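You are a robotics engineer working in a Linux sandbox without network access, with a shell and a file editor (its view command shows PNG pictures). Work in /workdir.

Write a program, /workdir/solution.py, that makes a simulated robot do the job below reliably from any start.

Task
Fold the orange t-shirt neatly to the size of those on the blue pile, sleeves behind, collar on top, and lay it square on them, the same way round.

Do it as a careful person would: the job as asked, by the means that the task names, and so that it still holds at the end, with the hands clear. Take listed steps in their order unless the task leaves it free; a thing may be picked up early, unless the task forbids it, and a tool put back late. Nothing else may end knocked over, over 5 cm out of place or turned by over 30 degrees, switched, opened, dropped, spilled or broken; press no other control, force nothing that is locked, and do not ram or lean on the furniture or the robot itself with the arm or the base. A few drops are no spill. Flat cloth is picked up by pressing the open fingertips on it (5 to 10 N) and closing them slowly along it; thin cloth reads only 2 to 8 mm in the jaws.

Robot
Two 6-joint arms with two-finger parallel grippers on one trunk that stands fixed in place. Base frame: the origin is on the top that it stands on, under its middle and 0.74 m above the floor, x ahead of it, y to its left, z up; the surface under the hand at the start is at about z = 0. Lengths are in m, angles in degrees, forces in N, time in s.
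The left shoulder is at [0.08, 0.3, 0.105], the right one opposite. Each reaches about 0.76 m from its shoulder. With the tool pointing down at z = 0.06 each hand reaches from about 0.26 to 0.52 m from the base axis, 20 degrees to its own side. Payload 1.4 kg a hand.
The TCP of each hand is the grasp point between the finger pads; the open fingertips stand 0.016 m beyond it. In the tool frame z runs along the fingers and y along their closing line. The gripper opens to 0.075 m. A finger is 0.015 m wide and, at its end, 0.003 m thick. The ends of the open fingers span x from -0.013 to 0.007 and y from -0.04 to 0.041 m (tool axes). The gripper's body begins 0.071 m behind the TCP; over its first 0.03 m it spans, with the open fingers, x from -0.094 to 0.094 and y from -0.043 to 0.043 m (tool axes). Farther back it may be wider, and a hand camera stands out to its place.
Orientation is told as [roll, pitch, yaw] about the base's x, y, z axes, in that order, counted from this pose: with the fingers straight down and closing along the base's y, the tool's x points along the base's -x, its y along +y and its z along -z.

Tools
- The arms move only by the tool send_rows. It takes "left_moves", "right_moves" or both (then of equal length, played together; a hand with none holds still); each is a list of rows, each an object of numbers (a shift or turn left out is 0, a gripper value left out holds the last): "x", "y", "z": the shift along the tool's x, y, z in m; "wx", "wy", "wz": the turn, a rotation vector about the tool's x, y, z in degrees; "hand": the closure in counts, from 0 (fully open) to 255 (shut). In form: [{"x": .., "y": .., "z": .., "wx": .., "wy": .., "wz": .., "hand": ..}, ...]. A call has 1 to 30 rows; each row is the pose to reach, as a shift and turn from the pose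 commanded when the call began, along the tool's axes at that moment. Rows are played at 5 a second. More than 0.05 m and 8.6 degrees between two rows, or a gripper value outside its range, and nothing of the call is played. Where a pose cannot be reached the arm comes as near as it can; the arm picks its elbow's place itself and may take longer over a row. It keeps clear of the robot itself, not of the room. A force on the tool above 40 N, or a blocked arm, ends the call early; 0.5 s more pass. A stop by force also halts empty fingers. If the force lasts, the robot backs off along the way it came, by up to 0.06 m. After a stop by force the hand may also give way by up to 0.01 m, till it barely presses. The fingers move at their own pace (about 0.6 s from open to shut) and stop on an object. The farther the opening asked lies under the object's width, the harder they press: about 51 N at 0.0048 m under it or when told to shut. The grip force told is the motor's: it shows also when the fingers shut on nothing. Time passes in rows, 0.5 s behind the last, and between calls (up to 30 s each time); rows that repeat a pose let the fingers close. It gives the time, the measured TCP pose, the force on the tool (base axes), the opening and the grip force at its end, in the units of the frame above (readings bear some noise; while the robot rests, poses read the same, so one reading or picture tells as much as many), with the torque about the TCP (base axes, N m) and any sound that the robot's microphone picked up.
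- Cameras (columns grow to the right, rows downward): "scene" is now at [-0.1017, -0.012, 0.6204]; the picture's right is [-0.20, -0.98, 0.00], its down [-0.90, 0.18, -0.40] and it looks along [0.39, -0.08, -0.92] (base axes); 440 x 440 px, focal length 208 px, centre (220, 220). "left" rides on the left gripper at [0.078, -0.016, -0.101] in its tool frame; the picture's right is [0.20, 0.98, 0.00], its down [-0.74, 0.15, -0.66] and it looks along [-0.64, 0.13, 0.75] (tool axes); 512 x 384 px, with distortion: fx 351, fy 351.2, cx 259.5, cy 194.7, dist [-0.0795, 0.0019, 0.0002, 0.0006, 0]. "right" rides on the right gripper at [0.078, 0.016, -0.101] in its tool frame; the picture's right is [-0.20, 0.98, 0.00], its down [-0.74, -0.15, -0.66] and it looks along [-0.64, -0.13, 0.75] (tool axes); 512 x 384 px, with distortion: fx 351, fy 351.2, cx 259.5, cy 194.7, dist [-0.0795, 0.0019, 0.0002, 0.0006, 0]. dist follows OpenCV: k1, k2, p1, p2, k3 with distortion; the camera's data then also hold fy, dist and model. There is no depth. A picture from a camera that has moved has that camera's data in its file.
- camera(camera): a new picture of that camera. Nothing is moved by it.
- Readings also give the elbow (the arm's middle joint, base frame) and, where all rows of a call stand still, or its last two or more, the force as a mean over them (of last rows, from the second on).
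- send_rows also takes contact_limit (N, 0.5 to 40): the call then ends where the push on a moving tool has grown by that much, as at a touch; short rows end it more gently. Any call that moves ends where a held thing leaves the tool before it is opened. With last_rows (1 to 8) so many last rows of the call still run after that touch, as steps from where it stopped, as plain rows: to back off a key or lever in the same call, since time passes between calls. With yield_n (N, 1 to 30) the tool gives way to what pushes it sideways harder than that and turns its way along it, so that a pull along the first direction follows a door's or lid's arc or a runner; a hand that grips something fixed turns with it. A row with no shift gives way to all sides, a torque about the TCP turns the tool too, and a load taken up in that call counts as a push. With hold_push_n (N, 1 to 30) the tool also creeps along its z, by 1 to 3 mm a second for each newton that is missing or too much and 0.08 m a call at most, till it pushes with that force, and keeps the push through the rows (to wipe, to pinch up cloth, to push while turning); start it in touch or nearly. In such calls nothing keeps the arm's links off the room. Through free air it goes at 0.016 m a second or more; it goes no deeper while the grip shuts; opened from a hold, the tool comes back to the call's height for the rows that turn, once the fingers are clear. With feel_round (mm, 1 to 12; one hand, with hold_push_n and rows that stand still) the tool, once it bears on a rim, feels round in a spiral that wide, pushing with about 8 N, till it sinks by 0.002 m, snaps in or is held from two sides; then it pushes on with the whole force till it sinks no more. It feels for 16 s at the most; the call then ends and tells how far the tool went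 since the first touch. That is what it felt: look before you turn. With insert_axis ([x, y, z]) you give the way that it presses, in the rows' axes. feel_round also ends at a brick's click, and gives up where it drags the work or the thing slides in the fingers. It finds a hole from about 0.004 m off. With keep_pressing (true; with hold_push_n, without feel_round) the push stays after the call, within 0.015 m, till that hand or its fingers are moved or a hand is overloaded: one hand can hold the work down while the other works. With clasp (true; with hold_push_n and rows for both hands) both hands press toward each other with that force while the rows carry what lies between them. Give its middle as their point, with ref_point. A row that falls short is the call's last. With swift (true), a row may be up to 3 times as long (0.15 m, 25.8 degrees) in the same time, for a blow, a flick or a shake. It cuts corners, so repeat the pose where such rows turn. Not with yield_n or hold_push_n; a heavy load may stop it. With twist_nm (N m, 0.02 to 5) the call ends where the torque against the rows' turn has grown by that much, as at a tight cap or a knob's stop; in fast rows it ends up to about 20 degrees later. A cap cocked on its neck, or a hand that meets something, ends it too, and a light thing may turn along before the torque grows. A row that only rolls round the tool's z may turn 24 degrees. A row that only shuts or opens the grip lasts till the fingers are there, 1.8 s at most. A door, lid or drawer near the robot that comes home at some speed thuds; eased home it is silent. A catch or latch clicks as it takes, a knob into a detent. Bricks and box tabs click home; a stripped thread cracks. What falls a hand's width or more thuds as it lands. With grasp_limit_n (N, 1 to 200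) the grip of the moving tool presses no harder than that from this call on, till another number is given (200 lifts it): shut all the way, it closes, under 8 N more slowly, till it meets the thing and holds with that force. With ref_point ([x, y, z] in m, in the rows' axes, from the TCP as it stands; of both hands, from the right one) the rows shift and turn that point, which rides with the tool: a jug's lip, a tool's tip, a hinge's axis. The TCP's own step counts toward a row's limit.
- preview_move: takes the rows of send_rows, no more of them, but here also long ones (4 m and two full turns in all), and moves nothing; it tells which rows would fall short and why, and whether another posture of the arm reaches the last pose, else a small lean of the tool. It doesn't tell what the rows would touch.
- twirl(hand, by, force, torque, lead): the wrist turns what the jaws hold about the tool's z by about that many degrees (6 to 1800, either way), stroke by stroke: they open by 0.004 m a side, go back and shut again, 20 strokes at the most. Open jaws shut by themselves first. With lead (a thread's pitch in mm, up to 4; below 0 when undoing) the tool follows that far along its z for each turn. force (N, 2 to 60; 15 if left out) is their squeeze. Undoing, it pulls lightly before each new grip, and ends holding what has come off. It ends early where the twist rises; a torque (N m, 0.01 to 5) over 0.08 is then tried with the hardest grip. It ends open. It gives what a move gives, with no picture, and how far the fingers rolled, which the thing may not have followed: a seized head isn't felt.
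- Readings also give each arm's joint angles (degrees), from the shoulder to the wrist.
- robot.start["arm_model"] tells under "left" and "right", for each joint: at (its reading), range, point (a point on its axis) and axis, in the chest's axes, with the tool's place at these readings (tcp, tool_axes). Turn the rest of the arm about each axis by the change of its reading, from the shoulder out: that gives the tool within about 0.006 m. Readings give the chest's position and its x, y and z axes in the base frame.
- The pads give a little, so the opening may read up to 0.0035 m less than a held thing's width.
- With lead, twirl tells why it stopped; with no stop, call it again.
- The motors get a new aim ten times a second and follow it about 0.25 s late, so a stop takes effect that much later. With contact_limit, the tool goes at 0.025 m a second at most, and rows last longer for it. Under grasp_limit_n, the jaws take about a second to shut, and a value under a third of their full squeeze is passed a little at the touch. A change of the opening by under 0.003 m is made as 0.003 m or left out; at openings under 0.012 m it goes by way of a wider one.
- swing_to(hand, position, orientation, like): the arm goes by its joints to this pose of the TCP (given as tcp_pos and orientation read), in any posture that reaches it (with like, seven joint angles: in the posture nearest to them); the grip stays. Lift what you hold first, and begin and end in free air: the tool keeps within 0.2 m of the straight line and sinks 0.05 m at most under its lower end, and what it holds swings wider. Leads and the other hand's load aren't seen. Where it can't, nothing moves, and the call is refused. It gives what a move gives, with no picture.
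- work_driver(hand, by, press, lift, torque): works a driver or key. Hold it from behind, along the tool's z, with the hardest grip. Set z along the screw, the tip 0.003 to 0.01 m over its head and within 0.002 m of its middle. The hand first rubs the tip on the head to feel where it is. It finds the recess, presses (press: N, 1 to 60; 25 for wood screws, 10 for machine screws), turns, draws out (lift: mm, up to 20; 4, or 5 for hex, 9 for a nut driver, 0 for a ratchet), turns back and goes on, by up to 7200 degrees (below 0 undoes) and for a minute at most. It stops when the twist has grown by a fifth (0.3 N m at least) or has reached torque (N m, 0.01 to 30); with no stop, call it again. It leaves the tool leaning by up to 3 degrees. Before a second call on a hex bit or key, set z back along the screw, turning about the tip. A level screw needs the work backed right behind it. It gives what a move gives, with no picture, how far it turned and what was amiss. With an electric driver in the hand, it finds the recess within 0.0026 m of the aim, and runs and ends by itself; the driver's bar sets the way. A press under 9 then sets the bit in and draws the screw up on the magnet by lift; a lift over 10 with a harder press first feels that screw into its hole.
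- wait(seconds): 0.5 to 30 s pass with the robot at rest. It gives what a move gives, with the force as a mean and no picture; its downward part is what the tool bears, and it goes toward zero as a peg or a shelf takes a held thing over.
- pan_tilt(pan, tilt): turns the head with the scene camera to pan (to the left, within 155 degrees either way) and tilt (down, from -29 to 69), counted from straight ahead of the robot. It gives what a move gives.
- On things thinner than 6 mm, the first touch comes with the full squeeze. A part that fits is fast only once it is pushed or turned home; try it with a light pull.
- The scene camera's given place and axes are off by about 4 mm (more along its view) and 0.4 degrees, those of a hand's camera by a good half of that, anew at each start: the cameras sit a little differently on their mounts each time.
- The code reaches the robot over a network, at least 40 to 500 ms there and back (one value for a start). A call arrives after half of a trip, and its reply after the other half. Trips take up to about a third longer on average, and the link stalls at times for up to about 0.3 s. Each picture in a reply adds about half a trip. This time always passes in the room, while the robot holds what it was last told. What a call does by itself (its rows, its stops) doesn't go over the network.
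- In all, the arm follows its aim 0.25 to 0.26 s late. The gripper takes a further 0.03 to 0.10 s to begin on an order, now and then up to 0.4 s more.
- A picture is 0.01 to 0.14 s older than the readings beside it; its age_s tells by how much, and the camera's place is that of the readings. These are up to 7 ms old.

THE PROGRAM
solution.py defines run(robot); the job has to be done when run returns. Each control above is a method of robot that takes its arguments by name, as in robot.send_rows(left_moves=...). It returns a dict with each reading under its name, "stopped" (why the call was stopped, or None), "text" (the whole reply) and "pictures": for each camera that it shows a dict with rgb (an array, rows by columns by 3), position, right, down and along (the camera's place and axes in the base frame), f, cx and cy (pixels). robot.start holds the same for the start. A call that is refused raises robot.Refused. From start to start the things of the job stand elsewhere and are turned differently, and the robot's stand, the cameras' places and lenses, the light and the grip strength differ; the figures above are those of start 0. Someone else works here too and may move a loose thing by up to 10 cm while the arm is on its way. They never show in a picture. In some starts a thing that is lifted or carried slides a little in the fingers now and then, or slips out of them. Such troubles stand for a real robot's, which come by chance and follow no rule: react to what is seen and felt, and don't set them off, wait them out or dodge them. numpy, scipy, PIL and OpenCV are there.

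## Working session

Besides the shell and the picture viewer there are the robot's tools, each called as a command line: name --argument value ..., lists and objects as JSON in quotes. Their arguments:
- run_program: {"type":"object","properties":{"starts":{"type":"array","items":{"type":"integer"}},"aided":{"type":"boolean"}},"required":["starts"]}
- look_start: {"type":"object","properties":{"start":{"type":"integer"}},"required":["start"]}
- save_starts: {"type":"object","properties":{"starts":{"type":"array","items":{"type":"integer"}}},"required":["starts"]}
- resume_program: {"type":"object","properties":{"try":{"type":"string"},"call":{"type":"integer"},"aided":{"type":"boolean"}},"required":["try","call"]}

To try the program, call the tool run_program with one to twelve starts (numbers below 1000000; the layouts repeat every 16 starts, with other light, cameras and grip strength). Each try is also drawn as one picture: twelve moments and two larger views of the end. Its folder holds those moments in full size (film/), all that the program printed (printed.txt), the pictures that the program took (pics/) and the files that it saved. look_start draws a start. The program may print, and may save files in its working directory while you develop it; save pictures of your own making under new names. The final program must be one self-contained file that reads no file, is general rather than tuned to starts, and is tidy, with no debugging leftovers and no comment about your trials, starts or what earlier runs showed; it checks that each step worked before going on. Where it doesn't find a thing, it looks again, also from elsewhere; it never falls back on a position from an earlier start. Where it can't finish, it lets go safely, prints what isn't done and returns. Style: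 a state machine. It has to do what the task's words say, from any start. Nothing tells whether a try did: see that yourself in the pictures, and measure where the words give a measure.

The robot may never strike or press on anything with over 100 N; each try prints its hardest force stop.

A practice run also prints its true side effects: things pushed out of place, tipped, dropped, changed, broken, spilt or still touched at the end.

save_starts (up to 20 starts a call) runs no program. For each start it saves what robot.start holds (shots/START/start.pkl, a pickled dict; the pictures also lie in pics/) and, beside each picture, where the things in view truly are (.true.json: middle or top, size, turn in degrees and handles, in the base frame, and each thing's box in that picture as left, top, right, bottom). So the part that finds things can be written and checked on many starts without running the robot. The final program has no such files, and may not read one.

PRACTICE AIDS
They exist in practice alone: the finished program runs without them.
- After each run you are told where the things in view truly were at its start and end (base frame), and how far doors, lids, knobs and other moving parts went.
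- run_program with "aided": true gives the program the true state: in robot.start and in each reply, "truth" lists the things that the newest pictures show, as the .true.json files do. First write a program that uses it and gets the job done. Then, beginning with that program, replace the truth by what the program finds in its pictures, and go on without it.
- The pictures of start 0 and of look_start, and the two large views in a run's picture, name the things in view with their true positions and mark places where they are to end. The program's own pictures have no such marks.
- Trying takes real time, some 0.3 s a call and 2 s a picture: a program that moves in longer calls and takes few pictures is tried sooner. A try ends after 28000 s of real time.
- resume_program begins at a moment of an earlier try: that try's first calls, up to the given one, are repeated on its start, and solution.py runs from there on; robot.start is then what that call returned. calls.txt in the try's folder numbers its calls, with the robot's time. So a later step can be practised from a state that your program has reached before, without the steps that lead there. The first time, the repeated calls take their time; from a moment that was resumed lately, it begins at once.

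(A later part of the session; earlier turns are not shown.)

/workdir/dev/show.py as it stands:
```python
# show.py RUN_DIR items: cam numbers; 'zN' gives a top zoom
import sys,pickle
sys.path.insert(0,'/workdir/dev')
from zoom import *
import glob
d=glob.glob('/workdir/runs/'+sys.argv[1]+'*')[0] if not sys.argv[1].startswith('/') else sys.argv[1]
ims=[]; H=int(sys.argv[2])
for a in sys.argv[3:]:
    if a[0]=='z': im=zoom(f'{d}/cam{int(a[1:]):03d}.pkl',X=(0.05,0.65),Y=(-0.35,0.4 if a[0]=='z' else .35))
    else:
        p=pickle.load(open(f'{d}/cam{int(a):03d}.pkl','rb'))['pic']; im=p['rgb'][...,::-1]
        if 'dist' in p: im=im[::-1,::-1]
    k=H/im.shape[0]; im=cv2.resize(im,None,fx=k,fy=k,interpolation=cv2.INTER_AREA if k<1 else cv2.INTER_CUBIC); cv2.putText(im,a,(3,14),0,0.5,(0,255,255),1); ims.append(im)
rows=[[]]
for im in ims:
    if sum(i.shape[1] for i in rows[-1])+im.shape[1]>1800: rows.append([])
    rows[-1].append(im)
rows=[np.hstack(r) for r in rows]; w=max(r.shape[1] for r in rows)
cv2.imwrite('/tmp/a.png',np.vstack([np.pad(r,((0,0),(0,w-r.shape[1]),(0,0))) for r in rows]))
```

```bash
cd /workdir; cat runs/011*/log.txt | cut -c1-150 | grep -v swing; python3 dev/show.py 011 480 z11 z19 z27
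```

```text
  1 wait t139.3 w1
#3 t141 right 0.20244610184424872 ['yaw7 tilt10', 'yaw7 tilt-0']
#3 t141 left 1.4013362496821782 ['yaw2 tilt30', 'yaw2 tilt45']
  4 send_rows t143.0 w4 L [0.5518, 0.0999, 0.1206] F[-11.3, 5.9, -4.8] w0.0403 g0 R [0.308, 0.0582, 0.1215] F[-5.3, -9.1, -5.6] w0.0398 g0 n=5 | left 
#4 t143 EXC Traceback (most recent call last):
  File "solution.py", line 452, in run
    fold(H,{'right':(p1,mir(p1,0.09)),'left':(p2,mir(p2,0.09))})
    ~~~~^^^^^^^^^^^^^^^^^^^^^^^^^^^^^^^^^^^^^^^^^^^^^^^^^^^^^^^^
  File "solution.py", line 438, in fold
    pinch(H,{s:(p,F[s][0]) for s,(p,q) in moves.items()},opening)
    ~~~~~^^^^^^^^^^^^^^^^^^^^^^^^^^^^^^^^^^^^^^^^^^^^^^^^^^^^^^^^
  File "solution.py", line 387, in pinch
    H.follow({s:[(at(xy,0.10),F,opening)] for s,(xy,F) in G.items()},step=0.1,swift=True)
    ~~~~~~~~^^^^^^^^^^^^^^^^^^^^^^^^^^^^^^^^^^^^^^^^^^^^^^^^^^^^^^^^^^^^^^^^^^^^^^^^^^^^^
  File "solution.py", line 227, in follow
    self.play(self.plan(paths, step, swift), swift)
    ~~~~~~~~~^^^^^^^^^^^^^^^^^^^^^^^^^^^^^^^^^^^^^^
  File "solution.py", line 240, in play
    raise Trouble(f"a move ended early: {self.reading['stopped'] or 'out of reach'}")
<run_path>.Trouble: a move ended early: out of reach
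Traceback (most recent call last):
  File "/workdir/dev/show.py", line 9, in <module>
    if a[0]=='z': im=zoom(f'{d}/cam{int(a[1:]):03d}.pkl',X=(0.05,0.65),Y=(-0.35,0.4 if a[0]=='z' else .35))
                     ~~~~^^^^^^^^^^^^^^^^^^^^^^^^^^^^^^^^^^^^^^^^^^^^^^^^^^^^^^^^^^^^^^^^^^^^^^^^^^^^^^^^^^
  File "/workdir/dev/zoom.py", line 4, in zoom
    d=pickle.load(open(f,'rb')); p=d['pic']
                  ~~~~^^^^^^^^
FileNotFoundError: [Errno 2] No such file or directory: '/workdir/runs/011_start4/cam011.pkl'
```

View /tmp/a.png

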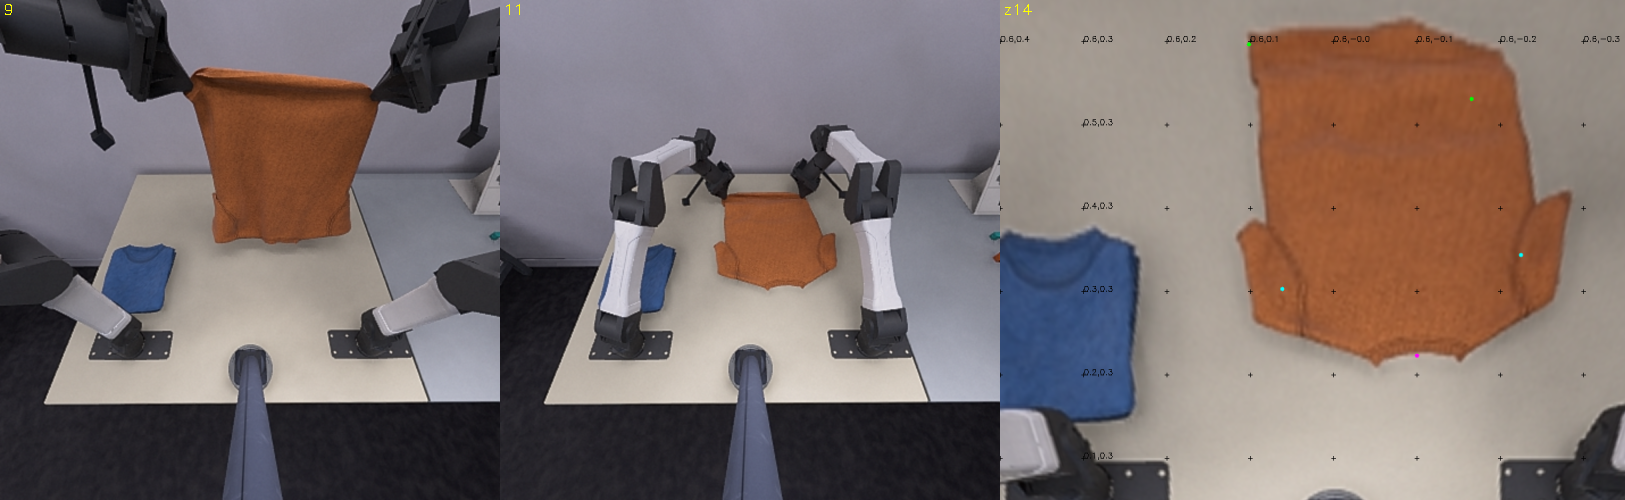

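```bash
cd /workdir && ls && ls src dev runs && grep "out of" runs/011*/log.txt | head; cat src/a_arm.py
```

```text
dev
pics
runs
shots
solution.py
src
start0
dev:
__pycache__
common.py
dbg.py
exp1.py
exp2.py
exp3.py
exp4.py
exp5.py
fake.py
fitcol.py
kin.py
lib0.py
mk.sh
mont.py
sheet.py
show.py
t_kin.py
top.py
zoom.py

runs:
002_start1
003_start5
004_start15
004_start5
004_start7
004_start9
005_start0
005_start1
005_start11
005_start13
005_start14
005_start15
005_start2
005_start4
005_start5
005_start7
005_start8
005_start9
006_start4
007_start11
008_start0
008_start1
008_start2
008_start3
009_start4
010_start4
011_start4

src:
a_arm.py
b_see.py
  4 send_rows t143.0 w4 L [0.5518, 0.0999, 0.1206] F[-11.3, 5.9, -4.8] w0.0403 g0 R [0.308, 0.0582, 0.1215] F[-5.3, -9.1, -5.6] w0.0398 g0 n=5 | left hand out of reach, approached as far as the arm can: row 5 (row 5: the arm would meet the other arm; short by 0.022 m and 1.0 degrees) | right hand out of reach, approached as far as the arm can: row 5 (row 5: the arm would meet the other arm; short by 0.032 m and 2.0 degrees)
    raise Trouble(f"a move ended early: {self.reading['stopped'] or 'out of reach'}")
<run_path>.Trouble: a move ended early: out of reach
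import cv2
import numpy as np
from scipy import ndimage, optimize
from scipy.spatial.transform import Rotation

# ---------------------------------------------------------------- the arms

SIDES = ("left", "right")
ARM_BASE = {"left": np.array([0.06, 0.3]), "right": np.array([0.06, -0.3])}
SHOULDER = np.array([0.02, 0.105])          # out from the first axis, and up
UPPER_ARM, FOREARM, FOREARM_BEND = 0.264, 0.2522, np.radians(13.76)
WRIST_LINK = 0.074
TIP_BEYOND_TCP = 0.016
WRIST_TO_TIP = np.array([0.044, 0.0, 0.166 + TIP_BEYOND_TCP])   # tool axes
JOINT_LOW = np.radians([-140, -60, 20, -85, -80, -114])
JOINT_HIGH = np.radians([140, 115, 168, 85, 80, 114])
TOOL_DOWN = np.diag([-1.0, 1.0, -1.0])
TOOL_AHEAD = np.array([[0.0, 0, 1], [0, 1, 0], [-1, 0, 0]])
EXTRA_PITCH = np.radians(sorted(range(-70, 150), key=abs))
FULL_OPENING = 0.075
ELBOW_SIDEWAYS = 0.365                      # the elbows stay over the robot's own top
HAND_BALLS = np.array([[0, 0, -0.03], [-0.045, 0, -0.1], [0.08, 0, -0.124], -WRIST_TO_TIP])
HAND_RADII = np.array([0.025, 0.075, 0.02, 0.055])
ARM_TO_ARM_RADII = np.array([0.035, 0.062, 0.03, 0.062])
FOREARM_SPOTS = np.array([0.2, 0.4, 0.6, 0.8])
HEAD_POST = np.array([[-0.028, 0, 0], [-0.228, 0, 0.5]])
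ROW_SHIFT, ROW_TURN = 0.05, np.radians(8.6)


class Trouble(Exception):
    """A step that cannot be carried out as planned."""


def unit(v):
    v = np.asarray(v, float)
    return v / (np.linalg.norm(v, axis=-1, keepdims=True) + 1e-12)


def heading(v):
    return np.arctan2(v[1], v[0])


def direction(angle):
    return np.array([np.cos(angle), np.sin(angle)])


def left_of(v):
    return np.array([-v[1], v[0]])


def at(xy, z):
    return np.array([xy[0], xy[1], z])


def tool_frame(yaw, tilt):
    """Tool axes with the fingers leaning by tilt toward yaw and closing level, across yaw."""
    angles = np.stack(np.broadcast_arrays(-np.asarray(tilt, float), yaw), -1)
    return Rotation.from_euler("yz", angles).as_matrix() @ TOOL_DOWN


def solve_arm(side, tip, frame):
    """Closed-form inverse kinematics for any number of poses: joints, reachable, elbow, wrist."""
    wrist = tip - frame @ WRIST_TO_TIP
    out = wrist[..., :2] - ARM_BASE[side]
    swing = np.arctan2(out[..., 1], out[..., 0])
    ahead = np.stack([np.cos(swing), np.sin(swing), 0 * swing], -1)
    across = np.stack([-np.sin(swing), np.cos(swing), 0 * swing], -1)
    fingers = frame[..., 2]
    splay = np.arcsin(np.clip((fingers * across).sum(-1), -1, 1))
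    pitch = np.arctan2(fingers[..., 2], (fingers * ahead).sum(-1))
    r = np.linalg.norm(out, axis=-1) - WRIST_LINK * np.cos(pitch) - SHOULDER[0]
    z = wrist[..., 2] - WRIST_LINK * np.sin(pitch) - SHOULDER[1]
    cos_bend = (r * r + z * z - UPPER_ARM ** 2 - FOREARM ** 2) / (2 * UPPER_ARM * FOREARM)
    bend = np.arccos(np.clip(cos_bend, -1, 1))
    upper = np.arctan2(z, r) + np.arctan2(FOREARM * np.sin(bend), UPPER_ARM + FOREARM * np.cos(bend))
    fore = upper - bend - FOREARM_BEND
    below = ahead * np.sin(pitch)[..., None] - np.cos(pitch)[..., None] * [0, 0, 1]
    roll = np.arctan2(-(frame[..., 1] * below).sum(-1), (frame[..., 0] * below).sum(-1))
    joints = np.stack([swing, np.pi / 2 - upper, bend + FOREARM_BEND, fore - pitch, splay, roll], -1)
    elbow = at(ARM_BASE[side], SHOULDER[1]) + ahead * (SHOULDER[0] + UPPER_ARM * np.cos(upper))[..., None]
    elbow[..., 2] += UPPER_ARM * np.sin(upper)
    reachable = ((joints > JOINT_LOW) & (joints < JOINT_HIGH)).all(-1) & (np.abs(cos_bend) < 0.96)
    reachable &= np.abs(elbow[..., 1]) < ELBOW_SIDEWAYS
    return joints, reachable, elbow, wrist


def distance_to_segment(points, a, b):
    along, offset = (b - a)[..., None, :], points - a[..., None, :]
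    t = np.clip((offset * along).sum(-1) / (along * along).sum(-1), 0, 1)
    return np.linalg.norm(offset - t[..., None] * along, axis=-1)


def hand_balls(tip, frame):
    return tip[..., None, :] + np.swapaxes(frame @ HAND_BALLS.T, -1, -2)


def room_to_body(side, tip, frame, elbow):
    """How far the hand stays from its own arm and from the head's post."""
    balls, foot = hand_balls(tip, frame), at(ARM_BASE[side], 0.0)
    shoulder = at(ARM_BASE[side], SHOULDER[1])
    gaps = np.minimum.reduce([distance_to_segment(balls, foot, shoulder) - 0.058,
                              distance_to_segment(balls, shoulder, elbow) - 0.045,
                              distance_to_segment(balls, *HEAD_POST) - 0.094])
    return (gaps - HAND_RADII).min(-1)


def room_between_arms(poses):
    """poses: per side (tip, frame), any number of them."""
    balls = []
    for side in SIDES:
        tip, frame = poses[side]
        _, _, elbow, wrist = solve_arm(side, tip, frame)
        forearm = wrist[..., None, :] + FOREARM_SPOTS[:, None] * (elbow + [0, 0, 0.05] - wrist)[..., None, :]
        balls.append(np.concatenate([hand_balls(tip, frame), forearm], -2))
    radii = np.r_[ARM_TO_ARM_RADII, np.full(len(FOREARM_SPOTS), 0.05)]
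    gaps = np.linalg.norm(balls[0][..., :, None, :] - balls[1][..., None, :, :], axis=-1) - radii[:, None] - radii
    return gaps.min((-1, -2))


def usable(side, tip, frame):
    _, reachable, elbow, _ = solve_arm(side, tip, frame)
    return reachable & (room_to_body(side, tip, frame, elbow) > 0.02)


def wrist_angles(side, tip, frame):
    """Pitch in the arm's plane, splay out of it and roll, the last two kept within their ranges."""
    joints = solve_arm(side, tip, frame)[0]
    pitch = np.pi / 2 - joints[1] - joints[2] - joints[3]
    return np.r_[pitch, np.clip(joints[4:], JOINT_LOW[4:] + 1e-3, JOINT_HIGH[4:] - 1e-3)]


def wrist_frame(side, tip, angles):
    local = Rotation.from_euler("YZX", angles.reshape(-1, 3) * [-1, 1, 1]).as_matrix() @ TOOL_AHEAD
    local = local.reshape(*angles.shape, 3)
    out = tip[..., :2] - ARM_BASE[side]
    aside = np.clip((local @ WRIST_TO_TIP)[..., 1] / np.linalg.norm(out, axis=-1), -1, 1)
    swing = np.arctan2(out[..., 1], out[..., 0]) - np.arcsin(aside)
    return Rotation.from_euler("z", swing.reshape(-1, 1)).as_matrix().reshape(local.shape) @ local


def reachable_angles(side, tips, angles):
    """The wrist angles along a path, each pitched by as little as brings its pose within reach."""
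    angles = angles.copy()
    bad = ~usable(side, tips, wrist_frame(side, tips, angles))
    if bad.any():
        options = angles[bad][:, None] + EXTRA_PITCH[:, None] * [1, 0, 0]
        good = usable(side, tips[bad][:, None], wrist_frame(side, tips[bad][:, None], options))
        if not good.any(1).all():
            raise Trouble(f"the {side} hand cannot reach {tips[bad][good.any(1).argmin()].round(3)}")
        angles[bad] = options[np.arange(len(options)), good.argmax(1)]
    return angles


def closure(opening):
    return 255.0 * (1 - opening / FULL_OPENING)


class Hands:
    """Moves the fingertips along paths in the base frame and keeps track of the commanded poses."""

    def __init__(self, robot):
        self.robot = robot
        self.reading = robot.start
        self.aim = {side: self.measured(side) for side in SIDES}
        self.opening = {side: FULL_OPENING for side in SIDES}

    def measured(self, side):
        frame = Rotation.from_euler("xyz", self.reading[side + "_orientation"], degrees=True).as_matrix() @ TOOL_DOWN
        return np.array(self.reading[side + "_tcp_pos"]) + TIP_BEYOND_TCP * frame[:, 2], frame

    def tip(self, side):
        return self.aim[side][0].copy()

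    def width(self, side):
        return self.reading[side + "_gripper_width"]

    def swing(self, side, tip, frame):
        angles = Rotation.from_matrix(frame @ TOOL_DOWN).as_euler("xyz", degrees=True)
        tcp = tip - TIP_BEYOND_TCP * frame[:, 2]
        self.reading = self.robot.swing_to(hand=side, position=tcp.tolist(), orientation=angles.tolist())
        self.aim[side] = (tip, frame)

    def plan(self, paths, step=0.045, swift=False):
        """Rows for paths: per hand, equally many waypoints (tip, frame or None, opening or None)."""
        scale = 3 if swift else 1
        last = {side: np.r_[self.aim[side][0], wrist_angles(side, *self.aim[side]), self.opening[side]]
                for side in paths}
        wanted = {side: self.aim[side][1] for side in paths}
        rows = {side: [] for side in paths}
        for waypoints in zip(*paths.values()):
            goal = {}
            for side, (tip, frame, opening) in zip(paths, waypoints):
                wanted[side] = wanted[side] if frame is None else frame
                goal[side] = np.r_[tip, wrist_angles(side, np.asarray(tip, float), wanted[side]),
                                   last[side][6] if opening is None else opening]
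                goal[side][3:6] = reachable_angles(side, goal[side][None, :3], goal[side][None, 3:6])
            times = np.linspace(0, 1, 25)
            for _ in range(5):
                poses = {side: self._stretch(side, last[side], goal[side], times) for side in paths}
                sizes = np.max([self._row_sizes(*poses[side][:2], step, scale * ROW_TURN) for side in paths], 0)
                if len(times) != 25 and sizes.max() < 1.04:
                    break
                progress = np.r_[0, np.cumsum(sizes + 1e-6)]
                count = int(np.ceil(progress[-1] * (1 if len(times) == 25 else 1.1) - 1e-3)) or 1
                times = np.interp(np.linspace(0, progress[-1], count + (count == 24) + 1), progress, times)
            else:
                raise Trouble("no smooth way for the wrist")
            for side in paths:
                rows[side] += list(zip(*poses[side]))[1:]
            last = goal
        return rows

    @staticmethod
    def _stretch(side, start, goal, times):
        states = start + times[:, None] * (goal - start)
        tips = states[:, :3]
        angles = np.vstack([states[:1, 3:6], reachable_angles(side, tips[1:], states[1:, 3:6])])
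        return tips, wrist_frame(side, tips, angles), states[:, 6]

    @staticmethod
    def _row_sizes(tips, frames, shift, turn):
        shifts = np.linalg.norm(np.diff(tips - TIP_BEYOND_TCP * frames[:, :, 2], axis=0), axis=1)
        turns = Rotation.from_matrix(np.swapaxes(frames[:-1], 1, 2) @ frames[1:]).magnitude()
        return np.maximum(shifts / shift, turns / (0.95 * turn))

    def follow(self, paths, step=0.045, swift=False):
        self.play(self.plan(paths, step, swift), swift)

    def play(self, rows, swift=False):
        for first in range(0, len(next(iter(rows.values()))), 30):
            call = {"swift": True} if swift else {}
            for side, part in rows.items():
                part = part[first:first + 30]
                call[side + "_moves"] = [self._row(side, *pose) for pose in part]
                self.aim[side], self.opening[side] = part[-1][:2], part[-1][2]
            self.reading = self.robot.send_rows(**call)
            if self.reading["stopped"] or "out of reach" in self.reading["text"]:
                for side in rows:
                    self.aim[side] = self.measured(side)
                raise Trouble(f"a move ended early: {self.reading['stopped'] or 'out of reach'}")

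    def _row(self, side, tip, frame, opening):
        tip0, frame0 = self.aim[side]
        shift = frame0.T @ (tip - tip0 - TIP_BEYOND_TCP * (frame - frame0)[:, 2])
        turn = Rotation.from_matrix(frame0.T @ frame).as_rotvec(degrees=True)
        values = [*shift, *turn, np.clip(closure(opening), 0, 255)]
        return dict(zip(("x", "y", "z", "wx", "wy", "wz", "hand"), map(float, values)))
```

```bash
cd /workdir && cat src/b_see.py dev/dbg.py dev/common.py dev/mk.sh dev/exp5.py
```

```text
# ---------------------------------------------------------------- seeing

CELL = 0.002                                # the top view's grid
MAP_X, MAP_Y = 0.8, 0.6                     # its far and left borders
MAP_SHAPE = (420, 600)


def to_cell(xy):
    """Column and row of the top view."""
    xy = np.asarray(xy, float)
    return np.stack([MAP_Y - xy[..., 1], MAP_X - xy[..., 0]], -1) / CELL


def from_cell(cell):
    cell = np.asarray(cell, float)
    return np.stack([MAP_X - cell[..., 1] * CELL, MAP_Y - cell[..., 0] * CELL], -1)


MAP_XY = from_cell(np.stack(np.meshgrid(np.arange(MAP_SHAPE[1]), np.arange(MAP_SHAPE[0])), -1))


def project(picture, points):
    ray = points - picture["position"]
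    depth = np.maximum(ray @ picture["along"], 1e-3)
    x, y = ray @ picture["right"] / depth, ray @ picture["down"] / depth
    if "dist" in picture:
        r2 = np.minimum(x * x + y * y, 2.0)
        bulge = 1 + picture["dist"][0] * r2 + picture["dist"][1] * r2 * r2
        x, y = x * bulge, y * bulge
    return np.stack([picture["cx"] + picture["f"] * x, picture["cy"] + picture.get("fy", picture["f"]) * y], -1)


def top_view(picture, height):
    """The picture as a map of the level plane at that height."""
    pixels = project(picture, np.dstack([MAP_XY, np.full(MAP_SHAPE, height)])) - 0.5
    return cv2.remap(np.ascontiguousarray(picture["rgb"]), pixels.astype(np.float32), None, cv2.INTER_CUBIC)


def disc(radius):
    return cv2.getStructuringElement(cv2.MORPH_ELLIPSE, (2 * radius + 1, 2 * radius + 1))


def largest_patch(mask):
    count, labels, stats, _ = cv2.connectedComponentsWithStats(mask.astype(np.uint8))
    if count < 2:
        return np.zeros(mask.shape, bool)
    return labels == 1 + stats[1:, cv2.CC_STAT_AREA].argmax()


def orange_patch(view):
    r, g, b = np.moveaxis(view.astype(np.float32), -1, 0)
    orange = (r - b > 0.42 * r) & (r - g > 0.27 * r) & (r > 35)
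    return ndimage.binary_fill_holes(largest_patch(cv2.morphologyEx(orange.astype(np.uint8), cv2.MORPH_CLOSE, disc(2))))


def blue_patch(view):
    r, g, b = np.moveaxis(view.astype(np.float32), -1, 0)
    blue = (b - r > 0.4 * b) & (b > 50)
    return ndimage.binary_fill_holes(largest_patch(cv2.morphologyEx(blue.astype(np.uint8), cv2.MORPH_OPEN, disc(2))))


def far_edge(view):
    """How far ahead the table ends."""
    bright = view.max(-1)[:, np.abs(MAP_XY[0, :, 1]) < 0.2].astype(np.float32)
    profile = np.percentile(bright, 70, axis=1)
    x = MAP_XY[:, 0, 0]
    dark = (profile < 0.55 * np.median(profile[(x > 0.15) & (x < 0.45)])) & (x > 0.4)
    return min(0.7, x[dark].min()) if dark.any() else 0.7


def sample(grid, xy):
    cell = np.round(to_cell(xy)).astype(int)
    return grid[cell[..., 1].clip(0, MAP_SHAPE[0] - 1), cell[..., 0].clip(0, MAP_SHAPE[1] - 1)]


def signed_distance(mask):
    """Distance to the mask's border in m, positive inside."""
    inside = cv2.distanceTransform(mask.astype(np.uint8), cv2.DIST_L2, 5)
    outside = cv2.distanceTransform((~mask).astype(np.uint8), cv2.DIST_L2, 5)
    return (inside - outside + np.where(mask, -0.5, 0.5)) * CELL
import os,time,pickle,warnings,traceback,json
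warnings.simplefilter('ignore')
START=int(''.join(ch for ch in os.getcwd().split('start')[-1].split('_')[0] if ch.isdigit()) or 0) if 'start' in os.getcwd() else -1
class Spy:
    def __init__(s,r): s.r=r; s.start=r.start; s.n=0; s.log=open('log.txt','w'); s.truth=r.start.get('truth'); s.t0=time.time(); s.clock=0
    def note(s,*a): print('#%d t%.0f'%(s.n,s.clock),*a,file=s.log,flush=True)
    def __getattr__(s,name):
        def f(**k):
            s.n+=1
            try: r=getattr(s.r,name)(**k)
            except Exception as e:
                print(s.n,name,'REFUSED',e,file=s.log,flush=True); raise
            s.clock=r.get('clock',s.clock)
            if r.get('truth') is not None: s.truth=r['truth']
            msg=''
            if 'left_tcp_pos' in r:
                for h in ('left','right'):
                    if h+'_moves' in k or k.get('hand')==h: msg+=' %s %s F%s w%.4f g%.0f'%(h[0].upper(),r[h+'_tcp_pos'],r[h+'_ft_force'],r[h+'_gripper_width'],r[h+'_grip_force'])
                if name=='send_rows': msg+=' n=%d'%len(k.get('left_moves') or k.get('right_moves'))
            if r.get('stopped'): msg+=' STOP '+str(r['stopped'])
            if name=='send_rows':
                extra=[l for l in r['text'].split('\n') if not l.startswith(('left_','right_','chest','clock','head pan','left joints allow','right joints allow'))]
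                if extra: msg+=' | '+' | '.join(extra)
            if name=='camera':
                pickle.dump({'pic':r['pictures'][k['camera']],'truth':r.get('truth')},open('cam%03d.pkl'%s.n,'wb'))
                msg+=' '+k['camera']
                for t in r.get('truth') or []:
                    if 'orange' in t['name']: msg+=' oc %s neck %s open %s top %s'%(t.get('own_corners'),t.get('neck'),t.get('lies_open'),t.get('top_z'))
            print('  %d %s t%.1f w%.0f%s'%(s.n,name,s.clock,time.time()-s.t0,msg),file=s.log,flush=True)
            return r
        return f
    def tee(s):
        t=[x for x in s.truth or [] if 'orange' in x['name']]
        return t[0] if t else None
def save_top(spy,view,tag,pts=(),lines=(),truth=True):
    im=np.ascontiguousarray(view[...,::-1]).copy()
    t=spy.tee() if truth else None
    if t and 'own_corners' in t:
        for p,c,l in zip(t['own_corners']+[t['neck']],[(0,255,0)]*2+[(255,255,0)]*2+[(255,0,255)],'01234'):
            cv2.circle(im,tuple(int(v) for v in to_cell(np.array(p[:2]))),3,c,-1)
    for p in pts: cv2.drawMarker(im,tuple(int(v) for v in to_cell(np.array(p[:2]))),(0,0,255),cv2.MARKER_CROSS,9,1)
    for l in lines: cv2.polylines(im,[to_cell(np.array(l)[:,:2]).round().astype(np.int32)],False,(255,255,255),1)
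    cv2.imwrite('t%03d_%s.jpg'%(spy.n,tag),im[50:410,50:550],[cv2.IMWRITE_JPEG_QUALITY,92])
PARK={s:(at([0.30,ARM_BASE[s][1]*1.1],0.22),tool_frame(0.,np.radians(25))) for s in SIDES}
def radial(side,xy,tilt=0.):
    return tool_frame(heading(np.asarray(xy[:2])-ARM_BASE[side]),np.radians(tilt))
def park(H):
    H.follow({s:[(*PARK[s],None)] for s in SIDES},step=0.1,swift=True)
def look(H):
    pic=H.robot.camera(camera='scene')['pictures']['scene']; return top_view(pic,0.008)
def best_frame(side,xy,close,z=0.0,slack=25):
    "close: closing direction angle"
    dev,flip,tilt=np.meshgrid(np.radians(np.arange(-slack,slack+1,5)),[-1,1],np.radians(np.arange(-45,61,5)),indexing='ij')
    yaw=(close+dev+flip*np.pi/2).ravel(); F=tool_frame(yaw,tilt.ravel())
    j,ok,e,w=solve_arm(side,at(xy,z),F)
    ok&=solve_arm(side,at(xy,z+0.05),F)[1]
    cost=np.abs(tilt.ravel())+np.abs(dev.ravel())*0.8+0.3*np.abs(j[:,5])+np.where(ok,0,100)
    i=cost.argmin(); return cost[i],F[i]
def pinch(H,G,opening=0.045,z=-0.008):
    H.follow({s:[(at(xy,0.10),F,opening)] for s,(xy,F) in G.items()},step=0.1,swift=True)
    H.follow({s:[(at(xy,0.04),F,None),(at(xy,z+0.012),F,None),(at(xy,z),F,None),(at(xy,z),F,None)] for s,(xy,F) in G.items()})
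    H.follow({s:[(at(xy,z+dz),F,o) for dz,o in ((0.001,opening*.7),(0.002,opening*.4),(0.003,opening*.15),(0.005,0),(0.008,0),(0.012,0))] for s,(xy,F) in G.items()})
def plan_line(free,side,L=0.52):
    rng=np.random.default_rng(0); n=6000
    A=rng.uniform([0.1,-0.4],[0.6,0.4],(n,2)); th=rng.uniform(-np.pi,np.pi,n); B=A+L*direction(th).T
    cl=np.min([sample(free,A+(B-A)*t) for t in np.linspace(0,1,7)],0)
    rB=np.linalg.norm(B-ARM_BASE[side],axis=1); rA=np.linalg.norm(A-ARM_BASE[side],axis=1)
    rA2=np.minimum(*[np.linalg.norm(A-ARM_BASE[s],axis=1) for s in SIDES])
    cost=-np.minimum(cl,0.1)*5+3*np.maximum(0,rB-0.42)+5*np.maximum(0,0.2-rB)+3*np.maximum(0,rA2-0.42)+5*np.maximum(0,0.2-rA2)+np.maximum(0,rA-0.5)+3*np.maximum(0,0.25-rA)
    i=cost.argmin(); return A[i],B[i]
def hang_and_lay(H,side,free):
    A,B=plan_line(free,side)
    out=A-ARM_BASE[side]; top=ARM_BASE[side]+unit(out)*np.clip(np.linalg.norm(out),0.28,0.45)
    p=H.tip(side)
    H.follow({side:[(at(p,0.12),None,None)]})
    if H.width(side)<0.0005: H.robot.note('EMPTY')
    F=radial(side,top,105)
    H.follow({side:[(at(top,0.64),F,None)]},step=0.07,swift=True)
    H.follow({side:[(at(top,z),F,None) for z in (0.52,0.64,0.52,0.64,0.64,0.64)]},step=0.14,swift=True)
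    H.robot.camera(camera='scene')
    H.follow({side:[(at(top+(B-top)*0.1,0.5),radial(side,top,90),None),(at(top+(B-top)*0.8,0.1),radial(side,B,15),None),(at(B,0.02),radial(side,B,0),None)]},step=0.06,swift=True)
    H.follow({side:[(at(B,0.02),None,0.05),(at(B,0.02),None,0.05),(at(B,0.03),None,0.05),(at(B,0.12),None,0.05)]})
    return A,B
def resync(robot):
    robot=Spy(robot)
    robot.start=robot.wait(seconds=0.5)
    H=Hands(robot)
    for s in SIDES: H.swing(s,*PARK[s])
    return robot,H
TILTS=np.radians(np.arange(-40,66,5))
def frames_for(side,stations,slack=15,flips=(-1,1)):
    "stations: [(xy,close)], same flip and deviation for all"
    best=None
    for flip in flips:
        for dev in np.radians(np.arange(-slack,slack+1,5)):
            cost=abs(dev); Fs=[]
            for xy,close in stations:
                F=tool_frame(close+dev+flip*np.pi/2,TILTS); ok=True
                for z in (0.06,0.0):
                    j,o,e,w=solve_arm(side,at(xy,z),F); ok=ok&o&(room_to_body(side,at(xy,z),F,e)>0.02)
                c=np.abs(TILTS)+0.1*j[:,5]**4/2+np.where(ok,0,100); i=c.argmin(); cost+=c[i]; Fs.append(F[i])
            if best is None or cost<best[0]: best=(cost,Fs)
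    return best
def descr(F): return 'yaw%.0f tilt%.0f'%(np.degrees(heading(F[:2,1])-np.pi/2),np.degrees(np.arcsin(F[2,0]*-1)))
A=np.array
def fold(H,moves,rise=0.75,zend=0.012,opening=0.04,slack=20,lead=0.0):
    "moves: side->(pick,place)"
    F={}
    for s,(p,q) in moves.items():
        c=heading(q-p); cost,F[s]=frames_for(s,[(p,c),(q,c)],slack=slack); H.robot.note(s,cost,[descr(f) for f in F[s]])
    pinch(H,{s:(p,F[s][0]) for s,(p,q) in moves.items()},opening)
    paths={}
    for s,(p,q) in moves.items():
        r=np.linalg.norm(q-p)/2
        paths[s]=[(at(p+(q-p)*(1-np.cos(a))/2,zend*a/np.pi+rise*r*np.sin(a)),F[s][0] if a<1.5 else F[s][1],None) for a in np.radians([25,55,90,125,155,180])]
    H.follow(paths,step=0.035)
    H.robot.camera(camera='scene')
    H.follow({s:[(at(q,zend),None,0.02),(at(q+unit(q-p)*0.012,zend+0.008),None,0.03),(at(q+unit(q-p)*0.02,zend+0.04),None,0.03),(at(q+unit(q-p)*0.02,0.1),None,None)] for s,(p,q) in moves.items()})
#!/bin/bash
cd /workdir; cat src/*.py dev/dbg.py "$@" > solution.py; python3 -c "import ast;ast.parse(open('solution.py').read())"; date
def run(robot):
    robot,H=resync(robot)
    try:
        O=A([0.214,-0.102]); a=direction(np.radians(7)); l=left_of(a)
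        def mir(p,u0): return p-2*((p-O)@l-u0)*l
        p1,p2=A([0.315,0.09]),A([0.575,0.087])
        fold(H,{'right':(p1,mir(p1,0.09)),'left':(p2,mir(p2,0.09))})
        park(H); look(H)
        p1,p2=A([0.335,-0.262]),A([0.54,-0.207])
        fold(H,{'right':(p1,mir(p1,-0.09))})
        park(H); look(H)
        fold(H,{'right':(p2,mir(p2,-0.09))})
        park(H); look(H)
    except Exception as e:
        robot.note('EXC',traceback.format_exc()); print('EXC',e)
```

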